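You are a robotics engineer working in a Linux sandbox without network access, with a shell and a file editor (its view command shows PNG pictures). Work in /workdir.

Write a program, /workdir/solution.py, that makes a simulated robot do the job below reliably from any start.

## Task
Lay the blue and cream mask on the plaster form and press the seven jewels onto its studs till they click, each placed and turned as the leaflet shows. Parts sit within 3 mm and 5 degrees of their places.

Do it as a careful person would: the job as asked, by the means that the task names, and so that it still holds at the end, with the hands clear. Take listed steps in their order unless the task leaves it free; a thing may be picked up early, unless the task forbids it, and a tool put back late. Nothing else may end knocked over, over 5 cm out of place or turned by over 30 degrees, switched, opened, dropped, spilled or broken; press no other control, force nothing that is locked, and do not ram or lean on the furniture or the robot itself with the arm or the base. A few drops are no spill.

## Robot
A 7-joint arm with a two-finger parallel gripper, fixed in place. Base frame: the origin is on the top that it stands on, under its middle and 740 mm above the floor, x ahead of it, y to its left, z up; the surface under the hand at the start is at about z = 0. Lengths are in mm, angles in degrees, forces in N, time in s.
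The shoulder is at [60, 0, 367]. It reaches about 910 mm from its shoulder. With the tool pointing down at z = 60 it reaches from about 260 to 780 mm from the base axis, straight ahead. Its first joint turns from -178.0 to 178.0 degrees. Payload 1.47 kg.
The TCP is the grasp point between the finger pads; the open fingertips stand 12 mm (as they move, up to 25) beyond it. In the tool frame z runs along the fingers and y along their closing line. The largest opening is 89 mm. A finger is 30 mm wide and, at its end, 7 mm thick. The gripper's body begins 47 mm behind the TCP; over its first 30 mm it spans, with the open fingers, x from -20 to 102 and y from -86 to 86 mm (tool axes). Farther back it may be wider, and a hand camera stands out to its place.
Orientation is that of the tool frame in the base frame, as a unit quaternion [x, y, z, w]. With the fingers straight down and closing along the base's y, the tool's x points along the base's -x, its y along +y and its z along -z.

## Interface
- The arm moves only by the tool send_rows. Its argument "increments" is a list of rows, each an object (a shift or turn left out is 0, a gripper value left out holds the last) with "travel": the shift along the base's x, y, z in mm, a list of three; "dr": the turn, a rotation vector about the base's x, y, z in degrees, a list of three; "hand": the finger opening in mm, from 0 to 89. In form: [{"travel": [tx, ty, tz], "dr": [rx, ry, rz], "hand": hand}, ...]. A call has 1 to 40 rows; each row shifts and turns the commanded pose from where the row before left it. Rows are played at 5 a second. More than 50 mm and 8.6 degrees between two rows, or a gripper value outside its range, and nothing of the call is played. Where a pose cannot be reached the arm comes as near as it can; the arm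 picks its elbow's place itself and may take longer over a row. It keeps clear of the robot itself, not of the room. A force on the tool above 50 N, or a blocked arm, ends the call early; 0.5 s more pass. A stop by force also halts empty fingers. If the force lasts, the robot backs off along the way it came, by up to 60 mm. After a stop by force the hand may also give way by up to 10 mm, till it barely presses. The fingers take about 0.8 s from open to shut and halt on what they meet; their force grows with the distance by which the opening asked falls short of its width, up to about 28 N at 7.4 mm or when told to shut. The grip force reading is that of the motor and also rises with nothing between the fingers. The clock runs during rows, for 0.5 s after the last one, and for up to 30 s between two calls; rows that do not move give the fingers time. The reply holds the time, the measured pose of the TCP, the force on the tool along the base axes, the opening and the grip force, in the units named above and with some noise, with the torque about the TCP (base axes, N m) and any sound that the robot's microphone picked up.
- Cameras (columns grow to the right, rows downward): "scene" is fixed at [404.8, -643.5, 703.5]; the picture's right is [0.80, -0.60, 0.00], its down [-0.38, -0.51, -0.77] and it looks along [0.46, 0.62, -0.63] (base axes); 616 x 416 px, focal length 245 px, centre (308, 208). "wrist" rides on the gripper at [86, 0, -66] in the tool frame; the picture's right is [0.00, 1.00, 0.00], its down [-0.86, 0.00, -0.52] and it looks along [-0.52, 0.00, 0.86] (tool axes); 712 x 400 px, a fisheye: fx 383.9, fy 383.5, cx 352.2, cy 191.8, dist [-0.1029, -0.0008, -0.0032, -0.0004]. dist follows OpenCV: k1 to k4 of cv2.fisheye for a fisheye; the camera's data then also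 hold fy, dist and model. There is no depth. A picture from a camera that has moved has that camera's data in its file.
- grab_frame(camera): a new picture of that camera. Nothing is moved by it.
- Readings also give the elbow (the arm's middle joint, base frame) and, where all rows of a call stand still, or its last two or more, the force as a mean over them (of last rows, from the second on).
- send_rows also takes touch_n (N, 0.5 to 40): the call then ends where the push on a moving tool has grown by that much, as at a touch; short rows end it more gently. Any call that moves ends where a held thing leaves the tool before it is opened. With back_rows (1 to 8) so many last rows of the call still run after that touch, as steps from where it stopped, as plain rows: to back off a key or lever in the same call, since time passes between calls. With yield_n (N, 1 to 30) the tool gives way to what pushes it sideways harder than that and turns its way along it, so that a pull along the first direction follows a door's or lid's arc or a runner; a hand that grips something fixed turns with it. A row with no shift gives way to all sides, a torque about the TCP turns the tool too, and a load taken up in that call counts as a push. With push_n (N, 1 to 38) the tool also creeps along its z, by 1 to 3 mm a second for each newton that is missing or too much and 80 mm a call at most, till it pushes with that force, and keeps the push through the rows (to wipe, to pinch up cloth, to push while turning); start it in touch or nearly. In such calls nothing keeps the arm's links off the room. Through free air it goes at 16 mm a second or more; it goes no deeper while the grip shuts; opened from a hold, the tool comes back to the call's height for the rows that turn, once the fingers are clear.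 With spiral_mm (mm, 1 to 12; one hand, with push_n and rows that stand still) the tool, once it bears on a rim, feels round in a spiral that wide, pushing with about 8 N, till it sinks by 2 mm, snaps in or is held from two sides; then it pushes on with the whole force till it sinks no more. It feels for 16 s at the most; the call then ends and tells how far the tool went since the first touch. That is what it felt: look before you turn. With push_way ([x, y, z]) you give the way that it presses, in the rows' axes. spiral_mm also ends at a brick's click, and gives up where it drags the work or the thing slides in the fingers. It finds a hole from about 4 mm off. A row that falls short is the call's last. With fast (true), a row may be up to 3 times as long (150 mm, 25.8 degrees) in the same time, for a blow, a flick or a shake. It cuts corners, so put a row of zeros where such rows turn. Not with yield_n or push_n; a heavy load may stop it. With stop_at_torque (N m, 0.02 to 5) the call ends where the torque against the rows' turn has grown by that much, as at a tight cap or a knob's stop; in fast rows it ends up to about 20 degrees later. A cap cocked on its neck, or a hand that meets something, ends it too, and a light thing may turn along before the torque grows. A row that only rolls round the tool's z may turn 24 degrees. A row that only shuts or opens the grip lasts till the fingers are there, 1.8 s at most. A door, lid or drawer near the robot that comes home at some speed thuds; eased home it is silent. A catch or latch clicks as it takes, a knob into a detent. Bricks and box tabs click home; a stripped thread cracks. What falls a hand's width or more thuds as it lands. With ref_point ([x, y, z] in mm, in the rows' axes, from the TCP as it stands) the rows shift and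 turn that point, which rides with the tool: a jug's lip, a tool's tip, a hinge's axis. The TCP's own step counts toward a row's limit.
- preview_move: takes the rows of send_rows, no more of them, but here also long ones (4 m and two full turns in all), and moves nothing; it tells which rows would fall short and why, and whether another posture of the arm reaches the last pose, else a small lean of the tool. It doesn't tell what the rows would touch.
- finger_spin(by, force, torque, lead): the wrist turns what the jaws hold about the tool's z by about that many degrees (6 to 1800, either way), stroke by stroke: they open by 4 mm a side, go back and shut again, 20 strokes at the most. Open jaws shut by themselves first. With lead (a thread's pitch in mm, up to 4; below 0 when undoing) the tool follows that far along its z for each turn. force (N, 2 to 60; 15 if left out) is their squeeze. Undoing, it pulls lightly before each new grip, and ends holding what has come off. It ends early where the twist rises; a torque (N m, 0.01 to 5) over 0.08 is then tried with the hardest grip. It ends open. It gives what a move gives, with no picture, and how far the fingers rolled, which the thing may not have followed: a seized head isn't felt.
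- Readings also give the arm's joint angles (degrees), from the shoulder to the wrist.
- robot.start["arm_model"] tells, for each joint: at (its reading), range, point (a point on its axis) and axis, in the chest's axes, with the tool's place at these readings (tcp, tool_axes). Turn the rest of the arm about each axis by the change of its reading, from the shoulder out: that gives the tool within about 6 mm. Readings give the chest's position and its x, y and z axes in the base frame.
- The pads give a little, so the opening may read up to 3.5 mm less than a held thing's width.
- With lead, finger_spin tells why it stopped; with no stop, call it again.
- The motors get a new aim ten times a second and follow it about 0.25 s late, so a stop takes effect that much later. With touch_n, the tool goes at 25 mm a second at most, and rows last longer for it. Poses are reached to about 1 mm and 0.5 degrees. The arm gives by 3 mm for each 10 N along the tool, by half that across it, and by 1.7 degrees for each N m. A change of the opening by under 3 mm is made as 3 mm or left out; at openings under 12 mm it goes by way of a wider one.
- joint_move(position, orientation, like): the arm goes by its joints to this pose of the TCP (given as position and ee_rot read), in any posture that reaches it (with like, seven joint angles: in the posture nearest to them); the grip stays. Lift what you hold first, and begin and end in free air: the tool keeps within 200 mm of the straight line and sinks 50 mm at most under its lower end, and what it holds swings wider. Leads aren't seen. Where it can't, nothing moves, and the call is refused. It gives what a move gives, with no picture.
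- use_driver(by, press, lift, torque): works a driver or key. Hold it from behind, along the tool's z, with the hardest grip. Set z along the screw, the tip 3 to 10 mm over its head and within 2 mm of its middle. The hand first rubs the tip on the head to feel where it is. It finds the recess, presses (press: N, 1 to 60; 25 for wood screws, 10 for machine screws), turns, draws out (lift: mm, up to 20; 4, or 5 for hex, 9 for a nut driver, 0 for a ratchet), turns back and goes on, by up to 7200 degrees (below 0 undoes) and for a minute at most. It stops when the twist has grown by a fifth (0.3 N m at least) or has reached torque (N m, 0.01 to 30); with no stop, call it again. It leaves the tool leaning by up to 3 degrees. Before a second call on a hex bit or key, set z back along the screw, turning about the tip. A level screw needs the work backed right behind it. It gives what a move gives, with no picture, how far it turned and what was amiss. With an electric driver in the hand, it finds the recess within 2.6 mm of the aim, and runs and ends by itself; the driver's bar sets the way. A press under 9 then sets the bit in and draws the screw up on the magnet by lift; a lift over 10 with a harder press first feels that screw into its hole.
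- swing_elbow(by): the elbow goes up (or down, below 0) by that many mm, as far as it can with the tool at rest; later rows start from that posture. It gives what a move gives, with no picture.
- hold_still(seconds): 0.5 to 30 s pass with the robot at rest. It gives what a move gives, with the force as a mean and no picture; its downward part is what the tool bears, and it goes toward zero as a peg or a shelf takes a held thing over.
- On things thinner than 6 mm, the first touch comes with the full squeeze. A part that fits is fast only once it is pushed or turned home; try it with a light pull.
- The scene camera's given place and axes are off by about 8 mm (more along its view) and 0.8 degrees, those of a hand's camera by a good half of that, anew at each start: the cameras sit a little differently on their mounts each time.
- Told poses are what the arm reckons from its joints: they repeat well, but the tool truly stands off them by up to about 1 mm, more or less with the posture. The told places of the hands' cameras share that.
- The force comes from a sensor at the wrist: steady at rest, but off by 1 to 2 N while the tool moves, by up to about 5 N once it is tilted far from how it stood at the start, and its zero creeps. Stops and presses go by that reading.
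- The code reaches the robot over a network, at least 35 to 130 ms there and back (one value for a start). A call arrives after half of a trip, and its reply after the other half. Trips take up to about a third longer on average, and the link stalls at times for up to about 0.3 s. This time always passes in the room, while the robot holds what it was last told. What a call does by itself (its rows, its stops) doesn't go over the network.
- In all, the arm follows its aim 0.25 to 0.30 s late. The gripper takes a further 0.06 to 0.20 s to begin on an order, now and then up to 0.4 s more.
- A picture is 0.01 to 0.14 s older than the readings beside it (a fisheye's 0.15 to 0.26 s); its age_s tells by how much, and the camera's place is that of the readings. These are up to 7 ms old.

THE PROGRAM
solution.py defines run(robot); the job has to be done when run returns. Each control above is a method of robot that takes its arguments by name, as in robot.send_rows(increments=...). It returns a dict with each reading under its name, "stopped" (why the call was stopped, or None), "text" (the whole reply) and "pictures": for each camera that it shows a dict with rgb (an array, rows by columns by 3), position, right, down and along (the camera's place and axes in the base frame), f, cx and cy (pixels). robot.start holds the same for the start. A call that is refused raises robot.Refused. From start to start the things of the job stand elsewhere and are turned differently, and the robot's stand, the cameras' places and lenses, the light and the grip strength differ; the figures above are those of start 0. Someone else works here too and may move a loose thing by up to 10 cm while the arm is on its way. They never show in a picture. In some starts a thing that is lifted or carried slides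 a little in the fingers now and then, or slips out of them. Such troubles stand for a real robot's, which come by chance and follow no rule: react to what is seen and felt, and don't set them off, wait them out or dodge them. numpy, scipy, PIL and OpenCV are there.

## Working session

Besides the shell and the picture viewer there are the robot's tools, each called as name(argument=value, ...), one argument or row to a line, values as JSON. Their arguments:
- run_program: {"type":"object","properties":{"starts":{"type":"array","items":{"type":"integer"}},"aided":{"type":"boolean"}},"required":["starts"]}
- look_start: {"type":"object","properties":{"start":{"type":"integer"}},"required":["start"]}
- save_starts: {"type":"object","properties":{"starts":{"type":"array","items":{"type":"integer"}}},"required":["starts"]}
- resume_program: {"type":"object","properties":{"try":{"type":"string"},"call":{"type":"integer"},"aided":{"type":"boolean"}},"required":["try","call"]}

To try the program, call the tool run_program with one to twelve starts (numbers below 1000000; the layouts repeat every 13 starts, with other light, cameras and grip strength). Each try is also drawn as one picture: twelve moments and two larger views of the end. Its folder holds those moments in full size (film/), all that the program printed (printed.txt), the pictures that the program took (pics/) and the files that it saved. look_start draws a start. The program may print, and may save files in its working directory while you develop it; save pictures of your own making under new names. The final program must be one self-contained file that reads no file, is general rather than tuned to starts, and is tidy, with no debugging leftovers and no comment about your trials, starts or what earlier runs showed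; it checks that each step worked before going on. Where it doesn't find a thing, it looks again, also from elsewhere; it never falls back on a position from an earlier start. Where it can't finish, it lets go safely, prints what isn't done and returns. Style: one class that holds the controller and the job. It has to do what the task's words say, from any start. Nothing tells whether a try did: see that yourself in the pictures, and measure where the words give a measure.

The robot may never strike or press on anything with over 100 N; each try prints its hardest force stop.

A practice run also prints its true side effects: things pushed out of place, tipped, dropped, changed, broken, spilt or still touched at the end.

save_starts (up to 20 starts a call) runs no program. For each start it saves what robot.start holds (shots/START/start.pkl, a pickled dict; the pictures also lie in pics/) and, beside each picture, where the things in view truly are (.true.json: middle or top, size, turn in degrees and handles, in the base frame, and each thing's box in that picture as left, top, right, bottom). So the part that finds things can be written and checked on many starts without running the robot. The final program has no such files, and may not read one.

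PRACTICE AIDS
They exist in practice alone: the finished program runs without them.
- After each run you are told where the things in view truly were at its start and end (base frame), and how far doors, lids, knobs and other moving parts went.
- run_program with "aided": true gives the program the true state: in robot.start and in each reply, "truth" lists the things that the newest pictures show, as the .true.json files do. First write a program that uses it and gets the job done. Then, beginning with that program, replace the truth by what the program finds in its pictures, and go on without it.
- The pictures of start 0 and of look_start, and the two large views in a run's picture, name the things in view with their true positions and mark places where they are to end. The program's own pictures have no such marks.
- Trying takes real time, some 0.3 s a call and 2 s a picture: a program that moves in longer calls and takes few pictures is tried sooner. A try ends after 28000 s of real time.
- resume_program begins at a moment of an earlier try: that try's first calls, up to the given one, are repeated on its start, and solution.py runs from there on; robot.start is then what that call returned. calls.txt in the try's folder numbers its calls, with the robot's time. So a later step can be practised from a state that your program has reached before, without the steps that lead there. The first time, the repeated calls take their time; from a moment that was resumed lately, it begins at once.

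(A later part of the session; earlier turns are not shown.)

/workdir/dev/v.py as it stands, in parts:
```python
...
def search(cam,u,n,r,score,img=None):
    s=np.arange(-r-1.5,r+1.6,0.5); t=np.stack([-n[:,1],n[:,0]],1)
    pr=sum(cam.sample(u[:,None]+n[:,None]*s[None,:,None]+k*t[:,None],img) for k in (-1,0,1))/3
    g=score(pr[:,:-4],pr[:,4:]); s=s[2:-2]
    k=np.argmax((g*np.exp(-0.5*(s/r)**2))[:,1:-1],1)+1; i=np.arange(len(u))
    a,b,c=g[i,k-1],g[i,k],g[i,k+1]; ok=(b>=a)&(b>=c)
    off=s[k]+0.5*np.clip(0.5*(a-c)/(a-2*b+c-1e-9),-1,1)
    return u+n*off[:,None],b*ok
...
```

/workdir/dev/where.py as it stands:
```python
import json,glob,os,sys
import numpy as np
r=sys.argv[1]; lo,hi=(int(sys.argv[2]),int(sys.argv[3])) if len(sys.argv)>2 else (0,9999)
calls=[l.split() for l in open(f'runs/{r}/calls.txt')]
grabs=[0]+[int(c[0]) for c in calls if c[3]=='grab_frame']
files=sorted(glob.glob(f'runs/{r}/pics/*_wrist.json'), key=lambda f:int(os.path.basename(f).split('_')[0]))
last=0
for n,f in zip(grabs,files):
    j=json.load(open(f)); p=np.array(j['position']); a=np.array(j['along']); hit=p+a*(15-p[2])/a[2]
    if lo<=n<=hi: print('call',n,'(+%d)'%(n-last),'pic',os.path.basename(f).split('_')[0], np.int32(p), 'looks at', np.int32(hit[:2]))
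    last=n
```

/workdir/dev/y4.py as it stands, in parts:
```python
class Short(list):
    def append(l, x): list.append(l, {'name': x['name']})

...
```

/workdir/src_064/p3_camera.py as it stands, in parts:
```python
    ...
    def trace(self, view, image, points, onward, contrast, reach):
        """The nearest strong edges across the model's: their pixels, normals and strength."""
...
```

View /workdir/dev/c11_b.png

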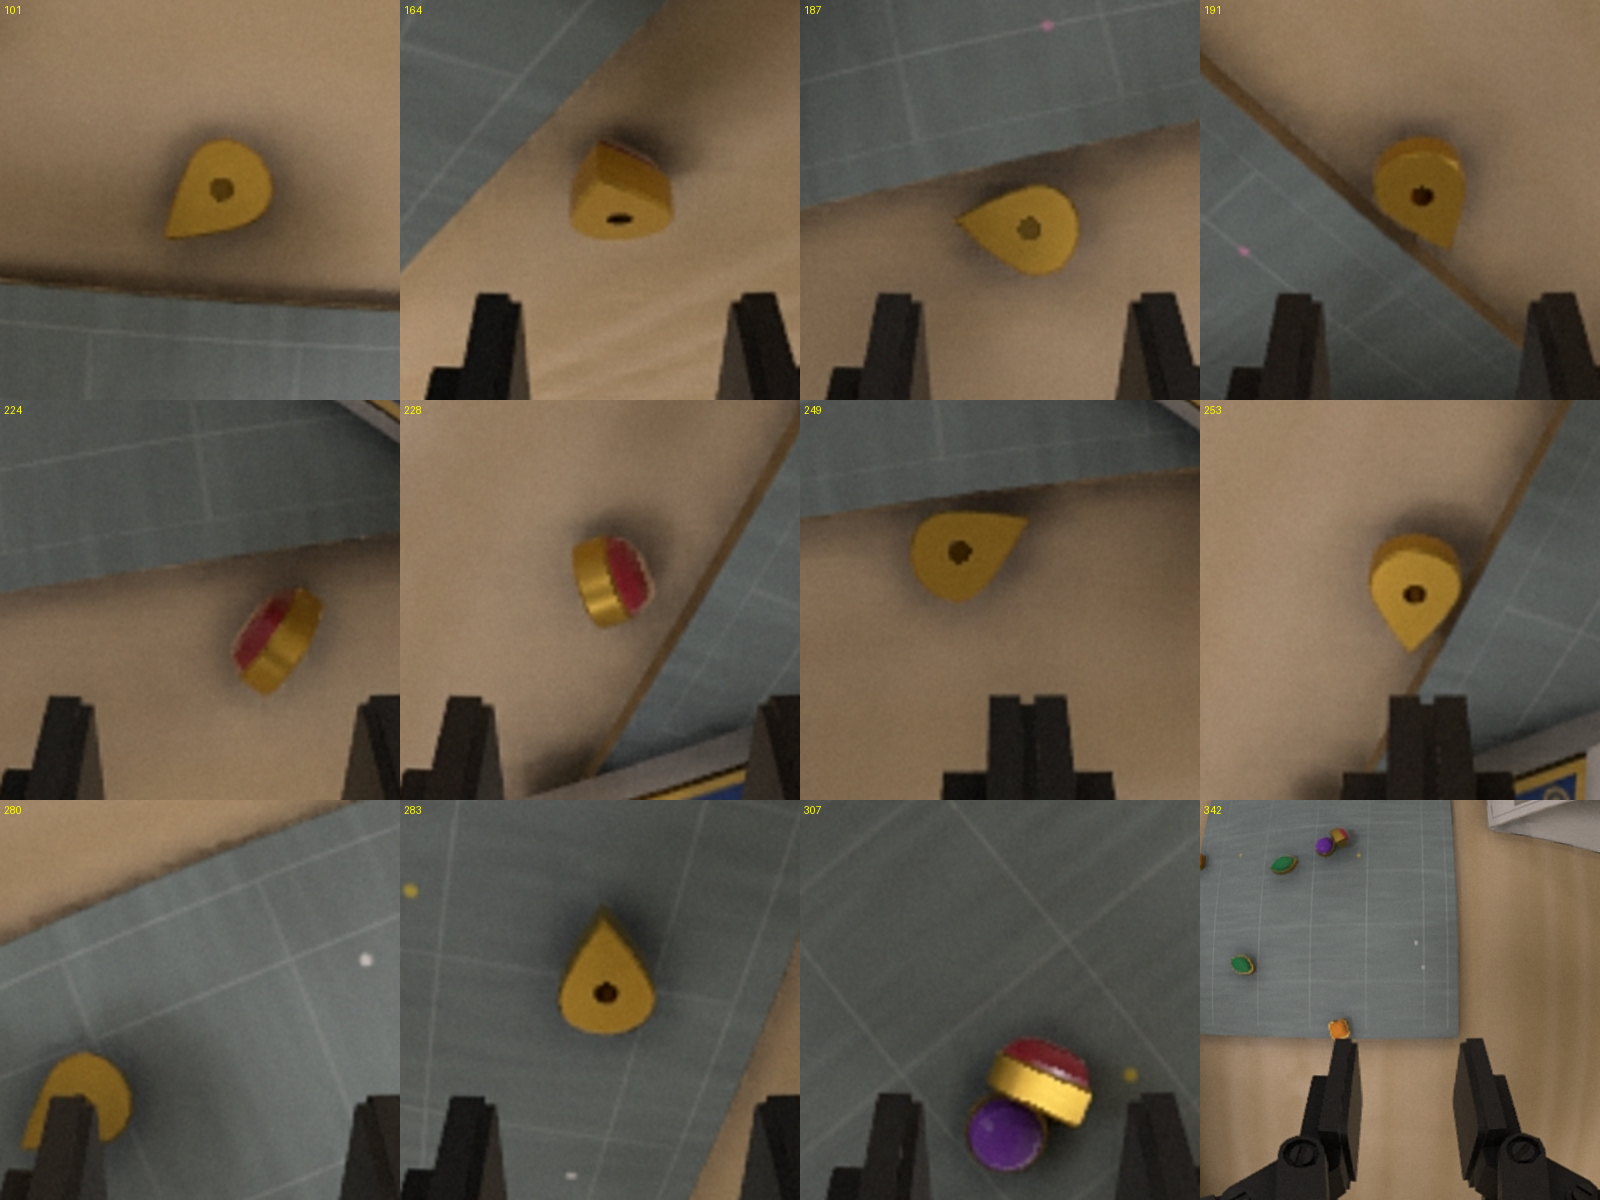

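```bash
cd /workdir && python3 dev/where.py 064_start3013 | awk '{printf "%s | ", $0; if (NR%2==0) print ""}' | sed 's/looks at/>/g; s/call //g' ; cat > solution.py <<'F'
def run(robot):
    print({k: v for k, v in robot.start.items() if k in ("time", "stopped", "position", "contact_force", "gripper_width")})
F
```

```text
0 (+0) pic 000 [374  33 384] > [596  32] | 5 (+5) pic 006 [443 233 470] > [543 295] | 
8 (+3) pic 009 [256 299 469] > [256 299] | 13 (+5) pic 016 [ 75 329 469] > [ 74 314] | 
16 (+3) pic 020 [256 257 269] > [255 257] | 19 (+3) pic 024 [134 207 226] > [270 265] | 
22 (+3) pic 028 [307 135 226] > [250 271] | 25 (+3) pic 032 [378 308 226] > [241 251] | 
28 (+3) pic 035 [404 193 179] > [404 193] | 31 (+3) pic 039 [404  96 150] > [406 190] | 
34 (+3) pic 043 [312 193 150] > [406 191] | 37 (+3) pic 047 [389 155 179] > [389 154] | 
40 (+3) pic 051 [382  60 149] > [389 153] | 43 (+3) pic 055 [485 146 150] > [390 154] | 
46 (+3) pic 059 [511 157 179] > [512 156] | 49 (+3) pic 063 [451  83 149] > [514 155] | 
52 (+3) pic 067 [443 217 150] > [512 155] | 57 (+5) pic 073 [654 276 179] > [654 276] | 
60 (+3) pic 077 [600 199 149] > [654 276] | 63 (+3) pic 080 [731 222 150] > [655 276] | 
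66 (+3) pic 084 [583 342 179] > [581 342] | 69 (+3) pic 087 [577 436 150] > [582 342] | 
72 (+3) pic 091 [487 336 149] > [581 341] | 75 (+3) pic 094 [419 411 179] > [420 411] | 
78 (+3) pic 098 [483 480 150] > [422 410] | 81 (+3) pic 101 [491 346 149] > [421 408] | 
84 (+3) pic 105 [173 154 172] > [221 138] | 87 (+3) pic 108 [173 155 171] > [221 137] | 
90 (+3) pic 111 [173 155 171] > [221 137] | 93 (+3) pic 115 [ 11 272 232] > [ 11 273] | 
96 (+3) pic 118 [126 293 196] > [  0 271] | 99 (+3) pic 122 [-46 294 224] > [ 17 270] | 
104 (+5) pic 127 [-27 331 175] > [ 60 292] | 109 (+5) pic 133 [ 13 275 235] > [ 13 274] | 
112 (+3) pic 137 [122 234 198] > [  2 278] | 115 (+3) pic 140 [127 293 198] > [  0 272] | 
118 (+3) pic 144 [ 50 355 234] > [ 50 354] | 123 (+5) pic 149 [165 358 198] > [ 37 353] | 
126 (+3) pic 153 [111 256 196] > [ 43 365] | 129 (+3) pic 156 [222 373 113] > [100 355] | 
140 (+11) pic 168 [419 251 116] > [291 252] | 151 (+11) pic 180 [260 259 248] > [260 258] | 
154 (+3) pic 183 [216 365 213] > [269 237] | 157 (+3) pic 187 [152 214 212] > [280 267] | 
162 (+5) pic 192 [738 278 141] > [662 278] | 171 (+9) pic 202 [738 277 102] > [686 277] | 
175 (+4) pic 206 [281 364 165] > [257 274] | 198 (+23) pic 231 [260 282 209] > [259 282] | 
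217 (+19) pic 251 [259 282 209] > [259 282] | 222 (+5) pic 257 [283 365 202] > [251 254] | 
237 (+15) pic 273 [259 259 248] > [260 258] | 240 (+3) pic 276 [351 188 211] > [242 272] | 
243 (+3) pic 279 [153 216 211] > [281 268] | 248 (+5) pic 285 [649 394 143] > [589 345] | 
257 (+9) pic 294 [650 394 103] > [608 362] | 261 (+4) pic 299 [386 276 164] > [294 276] | 
284 (+23) pic 323 [300 276 206] > [298 276] | 292 (+8) pic 331 [385 276 200] > [273 277] | 
309 (+17) pic 349 [260 259 248] > [261 260] | 312 (+3) pic 353 [274 372 211] > [257 236] | 
315 (+3) pic 356 [145 274 212] > [282 255] | 320 (+5) pic 361 [326  42  56] > [234 126] | 
331 (+11) pic 373 [617 115 156] > [618 204] | 341 (+10) pic 383 [618 155 179] > [618 155] | 
344 (+3) pic 386 [685  81 149] > [619 148] | 349 (+5) pic 392 [551  80 149] > [618 147] | 
352 (+3) pic 395 [583  59 132] > [609 125] | 363 (+11) pic 406 [623 309 126] > [564 276] | 
373 (+10) pic 417 [538 263 179] > [539 263] | 376 (+3) pic 420 [536 166 149] > [538 261] | 
379 (+3) pic 423 [444 262 149] > [538 260] | 384 (+5) pic 429 [618 293 143] > [547 265] | 
393 (+9) pic 438 [618 293 104] > [569 274] | 397 (+4) pic 442 [307 277 165] > [217 276] | 
420 (+23) pic 466 [220 277 206] > [221 277] | 425 (+5) pic 471 [306 277 201] > [195 276] | 
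442 (+17) pic 489 [260 258 248] > [260 258] | 445 (+3) pic 492 [273 373 212] > [256 235] | 
448 (+3) pic 495 [145 274 211] > [282 256] | 453 (+5) pic 501 [477 476 142] > [428 418] | 
462 (+9) pic 510 [478 476 101] > [444 437] | 466 (+4) pic 514 [426 274 150] > [344 272] | 
481 (+15) pic 529 [336 275 192] > [336 274] | 487 (+6) pic 536 [424 272 187] > [319 272] | 
500 (+13) pic 549 [259 258 248] > [260 258] | 503 (+3) pic 552 [274 372 212] > [256 236] | 
506 (+3) pic 555 [145 274 212] > [282 255] | 511 (+5) pic 561 [395 169 167] > [390 170] | 
522 (+11) pic 572 [536 338 127] > [481 299] | 534 (+12) pic 584 [458 283 179] > [458 282] | 
537 (+3) pic 588 [370 322 148] > [455 282] | 540 (+3) pic 591 [418 195 149] > [457 281] | 
543 (+3) pic 594 [528 325 142] > [463 286] | 552 (+9) pic 603 [528 325 102] > [483 299] | 
556 (+4) pic 607 [266 274 151] > [184 273] | 579 (+23) pic 631 [182 274 193] > [182 273] | 
584 (+5) pic 636 [270 274 188] > [165 273] | 601 (+17) pic 654 [259 259 249] > [260 259] | 
604 (+3) pic 657 [274 371 211] > [257 236] | 607 (+3) pic 660 [145 274 211] > [282 257] | 
612 (+5) pic 665 [442 268 141] > [408 198] | 621 (+9) pic 674 [442 269 103] > [419 221] | 
625 (+4) pic 678 [314 311 161] > [313 221] | 640 (+15) pic 694 [313 226 202] > [314 226] | 
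645 (+5) pic 699 [313 313 196] > [312 202] | 662 (+17) pic 716 [258 259 247] > [259 257] | 
665 (+3) pic 719 [351 188 211] > [242 272] | 668 (+3) pic 723 [153 215 212] > [280 267] | 
673 (+5) pic 728 [496 261 109] > [512 160] | 684 (+11) pic 739 [621 249  62] > [506 198] | 
694 (+10) pic 749 [519 203 179] > [519 203] | 697 (+3) pic 752 [442 260 149] > [518 203] | 
700 (+3) pic 755 [463 126 149] > [518 202] | 707 (+7) pic 763 [600 191 141] > [525 203] | 
716 (+9) pic 772 [602 189 102] > [550 198] | 720 (+4) pic 776 [206 310 159] > [205 222] | 
735 (+15) pic 791 [205 227 202] > [205 227] | 738 (+3) pic 794 [259 259 248] > [259 260] | 
741 (+3) pic 797 [374 243 211] > [237 262] | 744 (+3) pic 801 [244 145 212] > [262 281] | 
```

View /workdir/runs/064_start3013/film.png

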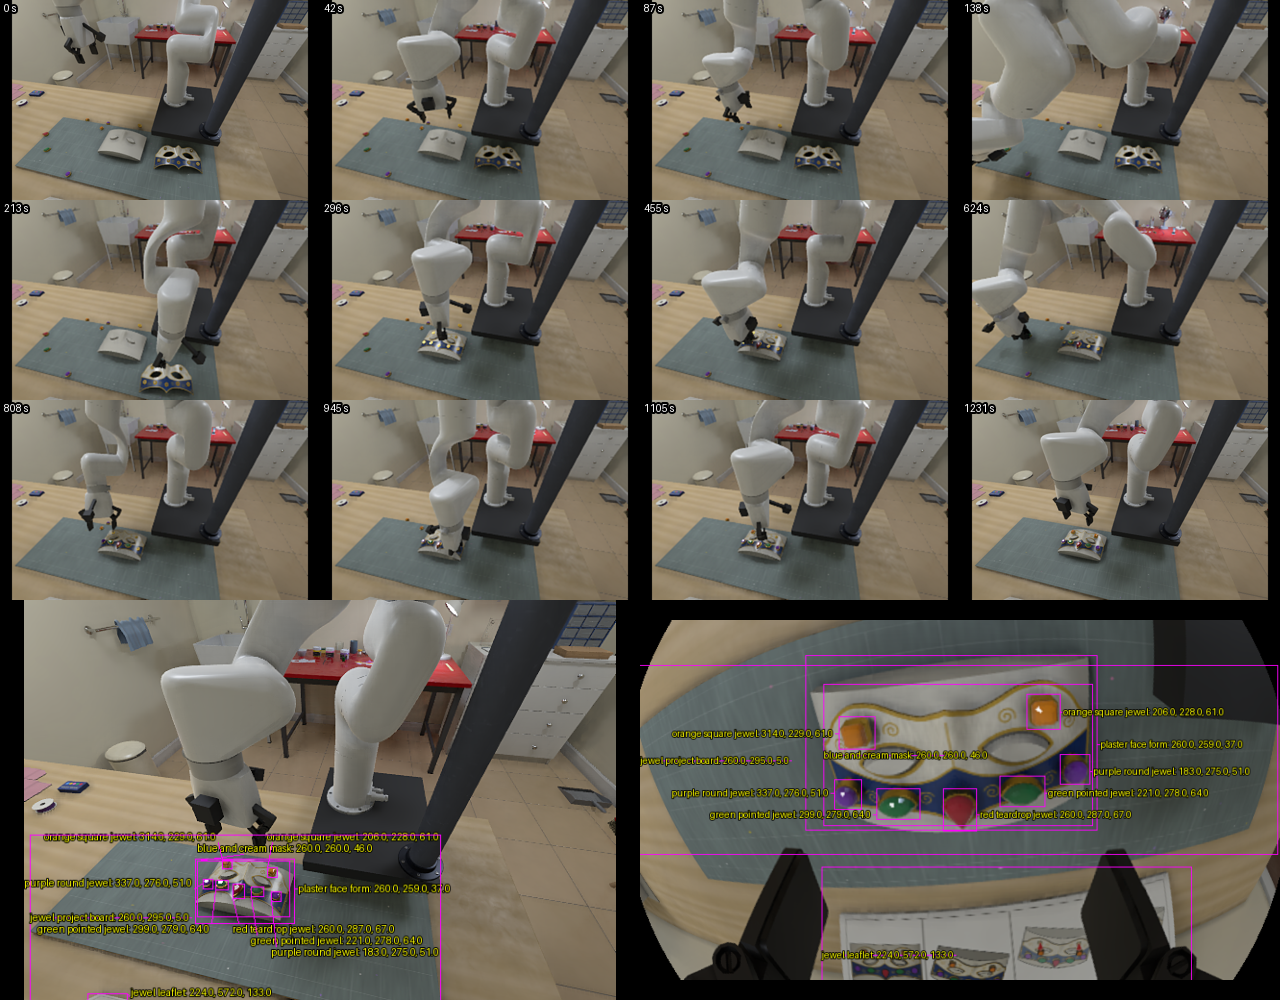

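```bash
cd /workdir && python3 - <<'F'
L=[l.split() for l in open('runs/064_start3013/calls.txt')]
for lo,hi in ((175,198),(261,284),(397,420),(466,481),(556,579),(625,640),(720,738)):
    print(lo, ' '.join('%s:%.1f'%(L[i][3][0],float(L[i][1])-float(L[i-1][1])) for i in range(lo,hi)))
F
```

```text
175 s:1.5 s:0.8 s:0.9 s:0.9 s:2.1 s:2.3 s:1.7 s:1.3 s:1.3 s:1.4 s:1.5 s:1.5 s:1.5 s:1.4 s:1.7 s:1.1 h:1.1 s:1.5 s:1.7 h:1.1 s:2.6 h:1.1 g:0.1
261 s:1.4 s:0.9 s:0.9 s:0.9 s:2.0 s:2.3 s:1.7 s:1.3 s:1.3 s:1.4 s:1.5 s:1.5 s:1.5 s:1.4 s:1.7 s:1.7 h:1.2 s:1.7 s:1.6 h:1.1 s:2.6 h:1.2 g:0.1
397 s:1.5 s:0.8 s:0.9 s:0.9 s:2.2 s:2.3 s:1.7 s:1.5 s:1.2 s:1.5 s:1.5 s:1.5 s:1.4 s:1.6 s:1.7 s:1.0 h:1.2 s:1.7 s:1.5 h:1.1 s:2.4 h:1.1 g:0.1
466 s:1.5 s:0.9 s:0.8 s:1.0 s:2.3 s:2.2 s:1.7 s:2.1 h:1.1 s:1.4 s:1.6 h:1.1 s:4.1 h:1.2 g:0.1
556 s:1.6 s:0.8 s:0.9 s:0.9 s:2.3 s:2.2 s:1.7 s:1.5 s:1.3 s:1.4 s:1.5 s:1.7 s:1.5 s:1.4 s:1.7 s:1.6 h:1.1 s:1.7 s:1.5 h:1.1 s:3.0 h:1.2 g:0.1
625 s:1.4 s:0.9 s:0.9 s:0.9 s:2.7 s:2.3 s:1.6 s:1.1 h:1.1 s:1.5 s:1.7 h:1.2 s:2.4 h:1.1 g:0.1
720 s:1.3 s:0.9 s:0.8 s:0.9 s:2.4 s:2.1 s:1.7 s:2.4 h:1.1 s:1.5 s:1.7 h:1.1 s:2.8 h:1.1 g:0.1 s:2.2 h:1.1 g:0.1
```

resume_program(
  try="064_start3013",
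  call=720,
  aided=true,
)

```text
start 3013: the program ran to its end; ended at 1192 s after 0 calls; force stops 0; side effects: jw cushion5 is still touched; picture: runs/065_start3013/film.png
truly, at the start (base frame, mm): plaster face form middle [260.0, 259.0, 37.0], turned 0.0 degrees; blue and cream mask middle [14.0, 276.0, 32.0], turned 6.0 degrees; red teardrop jewel middle [657.0, 280.0, 16.0], turned -75.0 degrees; green pointed jewel middle [223.0, 139.0, 7.0], turned -27.0 degrees; green pointed jewel middle [582.0, 344.0, 16.0], turned -142.0 degrees; purple round jewel middle [392.0, 156.0, 11.0], turned -78.0 degrees; purple round jewel middle [420.0, 411.0, 16.0], turned 167.0 degrees; orange square jewel middle [514.0, 157.0, 11.0], turned -122.0 degrees; orange square jewel middle [406.0, 195.0, 16.0], turned -26.0 degrees
truly, at the end (base frame, mm): plaster face form middle [260.0, 259.0, 37.0], turned 0.0 degrees; blue and cream mask middle [260.0, 261.0, 46.0], turned 0.0 degrees; red teardrop jewel middle [260.0, 287.0, 67.0], turned 0.0 degrees; green pointed jewel middle [221.0, 278.0, 64.0], turned 1.0 degrees; green pointed jewel middle [299.0, 279.0, 64.0], turned -179.0 degrees; purple round jewel middle [183.0, 275.0, 51.0], turned -165.0 degrees; purple round jewel middle [337.0, 276.0, 51.0], turned 119.0 degrees; orange square jewel middle [206.0, 228.0, 73.0], turned -90.0 degrees; orange square jewel middle [314.0, 229.0, 61.0], turned 0.0 degrees; jewel project board middle [260.0, 295.0, 5.0], turned 0.0 degrees; jewel leaflet middle [224.0, 572.0, 133.0], turned 2.0 degrees
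{'stopped': None, 'time': 1192.0, 'position': [205.6, 224.7, 94.1], 'contact_force': [-0.1, 0.1, 0.2], 'gripper_width': 16.4}
```

```bash
cd /workdir && cat > solution.py <<'F'
def run(robot):
    print(robot.start["text"])
    print([(t["name"], t["centre"], t["yaw"], t["tilt"], t["foot_top_z"]) for t in robot.grab_frame(camera="wrist").get("truth", []) if "orange" in t["name"] or "mask" in t["name"] or "form" in t["name"]])
F
```

```text
(no output)
```

resume_program(
  try="064_start3013",
  call=726,
  aided=true,
)

```text
start 3013: the program ran to its end; ended at 1201 s after 1 calls; force stops 1, the hardest at 63 N; side effects: jw cushion5 is still touched; picture: runs/066_start3013/film.png
truly, at the start (base frame, mm): plaster face form middle [260.0, 259.0, 37.0], turned 0.0 degrees; blue and cream mask middle [14.0, 276.0, 32.0], turned 6.0 degrees; red teardrop jewel middle [657.0, 280.0, 16.0], turned -75.0 degrees; green pointed jewel middle [223.0, 139.0, 7.0], turned -27.0 degrees; green pointed jewel middle [582.0, 344.0, 16.0], turned -142.0 degrees; purple round jewel middle [392.0, 156.0, 11.0], turned -78.0 degrees; purple round jewel middle [420.0, 411.0, 16.0], turned 167.0 degrees; orange square jewel middle [514.0, 157.0, 11.0], turned -122.0 degrees; orange square jewel middle [406.0, 195.0, 16.0], turned -26.0 degrees
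truly, at the end (base frame, mm): plaster face form middle [260.0, 259.0, 37.0], turned 0.0 degrees; blue and cream mask middle [260.0, 260.0, 46.0], turned 0.0 degrees; red teardrop jewel middle [260.0, 287.0, 67.0], turned 0.0 degrees; green pointed jewel middle [221.0, 278.0, 64.0], turned 1.0 degrees; green pointed jewel middle [299.0, 279.0, 64.0], turned -179.0 degrees; purple round jewel middle [183.0, 275.0, 51.0], turned -165.0 degrees; purple round jewel middle [337.0, 276.0, 51.0], turned 119.0 degrees; orange square jewel middle [206.0, 228.0, 61.0], turned -90.0 degrees; orange square jewel middle [314.0, 229.0, 61.0], turned 0.0 degrees; jewel project board middle [260.0, 295.0, 5.0], turned 0.0 degrees; jewel leaflet middle [224.0, 572.0, 133.0], turned 2.0 degrees
time: 1200.4
position: [205.9, 225.2, 81.8]
ee_rot: [0.708, 0.706, 0.0, 0.0]
contact_force: [-0.8, -0.5, 3.7]
mean force: [-1.4, -1.38, 11.6]
ft_torque: [-0.03, -0.02, 0.0]
gripper_width: 16.4
gripper_force: 28.1
joint angles: [22.5, 3.6, 30.7, 168.7, -12.7, 8.3, -24.2]
elbow: [109.0, 48.8, 657.1]
joints allow a turn about the tool's z of: [210.0, -190.0]
chest position: [0.1, -0.0, 367.1]
chest axes: [[1.0, 0.0, 0.0], [0.0, 1.0, 0.0], [0.0, 0.0, 1.0]]
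heard: snap
stops so far: 1, the hardest at 63 N
stopped in row 8: the force on the tool passed its limit at 63 N (the readings are from after the stop); the commanded pose is now the measured one
[('plaster face form', [260.0, 259.0, 37.0], 0.0, 0, [9.0, 64.0]), ('blue and cream mask', [260.0, 260.0, 46.0], 0.0, 0, [23.0, 70.0]), ('orange square jewel', [206.0, 228.0, 61.0], -90.0, 0, [54.0, 68.0]), ('orange square jewel', [314.0, 229.0, 61.0], 0.0, 0, [54.0, 68.0])]
```

resume_program(
  try="064_start3013",
  call=725,
  aided=true,
)

```text
start 3013: the program ran to its end; ended at 1198 s after 1 calls; force stops 0; side effects: jw cushion5 is still touched; picture: runs/067_start3013/film.png
truly, at the start (base frame, mm): plaster face form middle [260.0, 259.0, 37.0], turned 0.0 degrees; blue and cream mask middle [14.0, 276.0, 32.0], turned 6.0 degrees; red teardrop jewel middle [657.0, 280.0, 16.0], turned -75.0 degrees; green pointed jewel middle [223.0, 139.0, 7.0], turned -27.0 degrees; green pointed jewel middle [582.0, 344.0, 16.0], turned -142.0 degrees; purple round jewel middle [392.0, 156.0, 11.0], turned -78.0 degrees; purple round jewel middle [420.0, 411.0, 16.0], turned 167.0 degrees; orange square jewel middle [514.0, 157.0, 11.0], turned -122.0 degrees; orange square jewel middle [406.0, 195.0, 16.0], turned -26.0 degrees
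truly, at the end (base frame, mm): plaster face form middle [260.0, 259.0, 37.0], turned 0.0 degrees; blue and cream mask middle [260.0, 260.0, 46.0], turned 0.0 degrees; red teardrop jewel middle [260.0, 287.0, 67.0], turned 0.0 degrees; green pointed jewel middle [221.0, 278.0, 64.0], turned 1.0 degrees; green pointed jewel middle [299.0, 279.0, 64.0], turned -179.0 degrees; purple round jewel middle [183.0, 275.0, 51.0], turned -165.0 degrees; purple round jewel middle [337.0, 276.0, 51.0], turned 119.0 degrees; orange square jewel middle [206.0, 228.0, 62.0], turned -90.0 degrees; orange square jewel middle [314.0, 229.0, 61.0], turned 0.0 degrees; jewel project board middle [260.0, 295.0, 5.0], turned 0.0 degrees; jewel leaflet middle [224.0, 572.0, 133.0], turned 2.0 degrees
time: 1198.3
position: [206.2, 225.2, 83.0]
ee_rot: [0.709, 0.705, 0.0, -0.003]
contact_force: [-0.1, 0.0, 1.8]
ft_torque: [-0.04, -0.04, -0.01]
gripper_width: 16.4
gripper_force: 28.0
joint angles: [22.5, 3.2, 31.4, 168.9, -9.4, 8.5, -26.5]
elbow: [106.1, 49.0, 657.1]
joints allow a turn about the tool's z of: [210.0, -190.0]
chest position: [0.1, -0.0, 367.1]
chest axes: [[1.0, 0.0, 0.0], [0.0, 1.0, 0.0], [0.0, 0.0, 1.0]]
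stopped in row 9: the force on the tool changed by as much as was asked; the commanded pose now lies on the row's line, as far along as the tool got
[('plaster face form', [260.0, 259.0, 37.0], 0.0, 0, [9.0, 64.0]), ('blue and cream mask', [260.0, 260.0, 46.0], 0.0, 0, [23.0, 70.0]), ('orange square jewel', [206.0, 228.0, 62.0], -90.0, 0, [55.0, 69.0]), ('orange square jewel', [314.0, 229.0, 61.0], 0.0, 0, [54.0, 67.0])]
```

```bash
cd /workdir && echo "seat clicks:"; grep -H "press seat True" runs/*/trace.txt | cut -c1-170; echo; grep -h "press seat False" runs/*/trace.txt | wc -l; python3 - <<'F'
import glob,re
for f in sorted(glob.glob('runs/0[3-6]*/trace.txt')):
    c=[re.search(r'(\d+):[-\d.]+!',l).group(1) for l in open(f) if ' press top True' in l and re.search(r'(\d+):[-\d.]+!',l)]
    if c: print(f.split('/')[1], ' '.join(c), end=' | ')
F
echo; grep -H "passed its limit" runs/*/trace.txt | cut -c1-200; python3 - <<'F'
import re,glob
import numpy as np
T=[];P=[]
for f in sorted(glob.glob('/workdir/runs/0[45]*/trace.txt')):
    for l in open(f):
        m=re.search(r'press seat \w+ t:([-\d.]+) t:([-\d.]+)!? 10:([-\d.]+)!? 3:([-\d.]+)',l)
        if m: T.append(float(m.group(2))); P.append(float(m.group(4)))
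T=np.array(T);P=np.array(P)
print(len(T)); print('touch  ',np.histogram(T,[-9,-4,-3,-2.3,-1.8,-1,0,3])[0]); print('pressed',np.histogram(P,[-9,-4,-3,-2.3,-1.8,-1,0,3])[0])
F
```

```text
seat clicks:
runs/037_start2/trace.txt:[529] press seat True t:-3.4 10:0.3! 3:0.1 -> [-0.9  0.2  0.1] [-0.1  0.1 -0.1]
runs/038_start4/trace.txt:[206] press seat True t:-4.4 10:-0.7! 3:-0.7 -> [-1.4  0.3 -0.7] [ 0.6 -0.1 -0.1]
runs/038_start6/trace.txt:[394] press seat True t:-1.1 10:0.3! 3:0.3 -> [-0.9 -0.2  0.3] [ 0.1  0.3 -0. ]
runs/043_start10/trace.txt:[736] press seat True t:-4.1 10:-0.8! 3:-0.8 -> [ 0.8 -1.  -0.8] [ 0.2 -0.2 -0. ]
runs/043_start12/trace.txt:[516] press seat True t:0.4 10:3.8! 3:2.5 -> [2.2 1.4 2.5] [ 0.1 -0.1 -0.4]
runs/045_start103/trace.txt:[538] press seat True t:-6.7 t:-1.9 5:-0.9! 3:-0.9 -> [ 0.4  0.6 -0.9] [-0.   0.3  0.2]
runs/047_start113/trace.txt:[399] press seat True t:-6.3 t:-2.6 10:1.0! 3:0.9 -> [-1.1  0.2  0.9] [ 0.4  0.4 -0.3]
runs/047_start114/trace.txt:[744] press seat True t:-7.7 t:-1.0 10:1.1! 3:0.2 -> [-0.7 -0.6  0.2] [-0.3  0.3  0. ]
runs/048_start117/trace.txt:[594] press seat True t:-7.5 t:-2.4 10:1.1! 3:1.1 -> [-1.2  0.5  1.1] [-0.1 -0.   0.4]
runs/048_start119/trace.txt:[454] press seat True t:-7.1 t:-1.0 10:2.5! 3:2.5 -> [-1.2  0.   2.5] [-0.1  0.4  0.1]
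runs/048_start124/trace.txt:[313] press seat True t:-7.1 t:-1.9 10:0.8! 3:0.7 -> [-0.5 -0.2  0.7] [-0.   0.3  0. ]
runs/048_start125/trace.txt:[544] press seat True t:-8.0 t:-2.4 10:1.1! 3:1.0 -> [-1.1  0.5  1. ] [ 0.1  0.2 -0.1]
runs/052_start132/trace.txt:[306] press seat True t:-7.1 t:-1.9 10:1.8! 3:1.7 -> [-1.3  0.5  1.7] [-0.   0.   0.1]
runs/052_start132/trace.txt:[673] press seat True t:-7.8 t:1.4 10:2.5! 3:2.5 -> [-0.3  0.9  1.2] [-0.2 -0.3 -0.1]

330
037_start0 38 19 28 28 28 19 28 | 037_start2 28 19 19 19 19 28 | 037_start5 38 19 19 10 19 19 28 | 038_start4 19 28 28 28 28 19 | 038_start6 28 38 19 28 19 28 | 038_start7 28 28 28 19 28 28 28 | 043_start10 38 28 19 28 28 28 | 043_start11 19 28 28 19 28 28 10 | 043_start12 28 28 19 28 28 28 | 043_start9 19 38 28 19 28 28 19 | 044_start1 28 38 28 19 28 28 28 | 044_start22 28 28 19 28 19 10 28 | 044_start3 19 19 28 19 28 19 28 | 044_start8 19 19 28 28 19 28 28 | 045_start102 38 38 | 045_start103 28 28 28 19 28 19 | 045_start104 28 19 28 28 19 28 28 | 045_start105 28 28 28 19 19 19 19 | 045_start106 38 28 19 28 28 19 19 | 045_start107 28 28 38 28 28 28 | 045_start108 28 19 28 28 28 28 28 | 045_start109 19 28 19 28 28 10 19 | 045_start110 19 19 28 19 28 28 10 | 045_start111 28 19 19 28 28 19 28 | 045_start112 19 28 28 19 28 19 19 | 047_start113 19 38 28 28 19 28 | 047_start114 19 19 19 28 28 19 | 047_start115 28 28 19 19 19 28 28 | 047_start116 28 19 19 28 28 28 28 | 048_start117 28 38 19 28 19 28 | 048_start118 28 19 19 19 19 19 28 | 048_start119 28 28 28 19 28 28 | 048_start120 38 19 28 19 19 28 28 | 048_start121 28 28 28 28 28 28 19 | 048_start122 19 19 19 19 19 10 19 | 048_start123 19 28 19 28 28 28 28 | 048_start124 28 19 19 28 10 28 | 048_start125 28 28 28 28 28 19 | 048_start127 19 28 | 050_start124 28 28 38 28 28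 | 051_start124 28 28 19 19 | 051_start127 19 38 19 28 28 28 19 | 052_start131 28 28 28 19 19 19 19 | 052_start132 10 28 38 19 28 | 052_start133 28 28 28 28 19 19 19 | 052_start140 28 28 28 19 28 19 19 | 053_start133 28 28 28 19 28 10 19 | 053_start146 28 28 28 28 19 19 19 | 055_start2007 28 19 19 28 19 19 28 | 
runs/020_start8/trace.txt:[343|68] play stopped: stopped in row 5: the force on the tool passed its limit at 50 N (the readings are from after the stop); the commanded pose is now the measured one
runs/048_start119/trace.txt:[635|113] play stopped: stopped in row 3: the force on the tool passed its limit at 88 N (the readings are from after the stop); the commanded pose is now the measured one
191
touch   [ 5  9 17 18 41 76 25]
pressed [ 1  5  6 11 32 86 33]
```

```bash
cd /workdir; ls; ls src; wc -l src/*; cat dev/final.sh; cat dev/mk.sh; cat solution.py
```

```text
dev
pics
runs
shots
solution.py
src
src_018
src_023
src_030
src_044
src_045
src_048
src_053
src_064
start0
p0_head.py
p1_init.py
p2_arm.py
p3_camera.py
p4_survey.py
p5_jewels.py
p6_mask.py
p7_set.py
   482 src/p0_head.py
    18 src/p1_init.py
   249 src/p2_arm.py
   161 src/p3_camera.py
   227 src/p4_survey.py
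   198 src/p5_jewels.py
   173 src/p6_mask.py
   413 src/p7_set.py
  1921 total
#!/bin/bash
cd /workdir
cat src/p*.py > solution.py
cat >> solution.py <<'F'


def run(robot):
    MaskJeweller(robot).run()
F
python3 -c "import ast;ast.parse(open('solution.py').read())"; wc solution.py
#!/bin/bash
# usage: mk.sh script [layout]
cd /workdir
cat src/p*.py dev/tools.py > solution.py
if [ -n "$2" ]; then python3 -c "
import json
print('\nTRUTH =',json.load(open('dev/truth.json'))['$2'])" >> solution.py; fi
cat dev/$1.py >> solution.py
python3 -c "import ast;ast.parse(open('solution.py').read())"
def run(robot):
    print(robot.start["text"])
    print([(t["name"], t["centre"], t["yaw"], t["tilt"], t["foot_top_z"]) for t in robot.grab_frame(camera="wrist").get("truth", []) if "orange" in t["name"] or "mask" in t["name"] or "form" in t["name"]])
```

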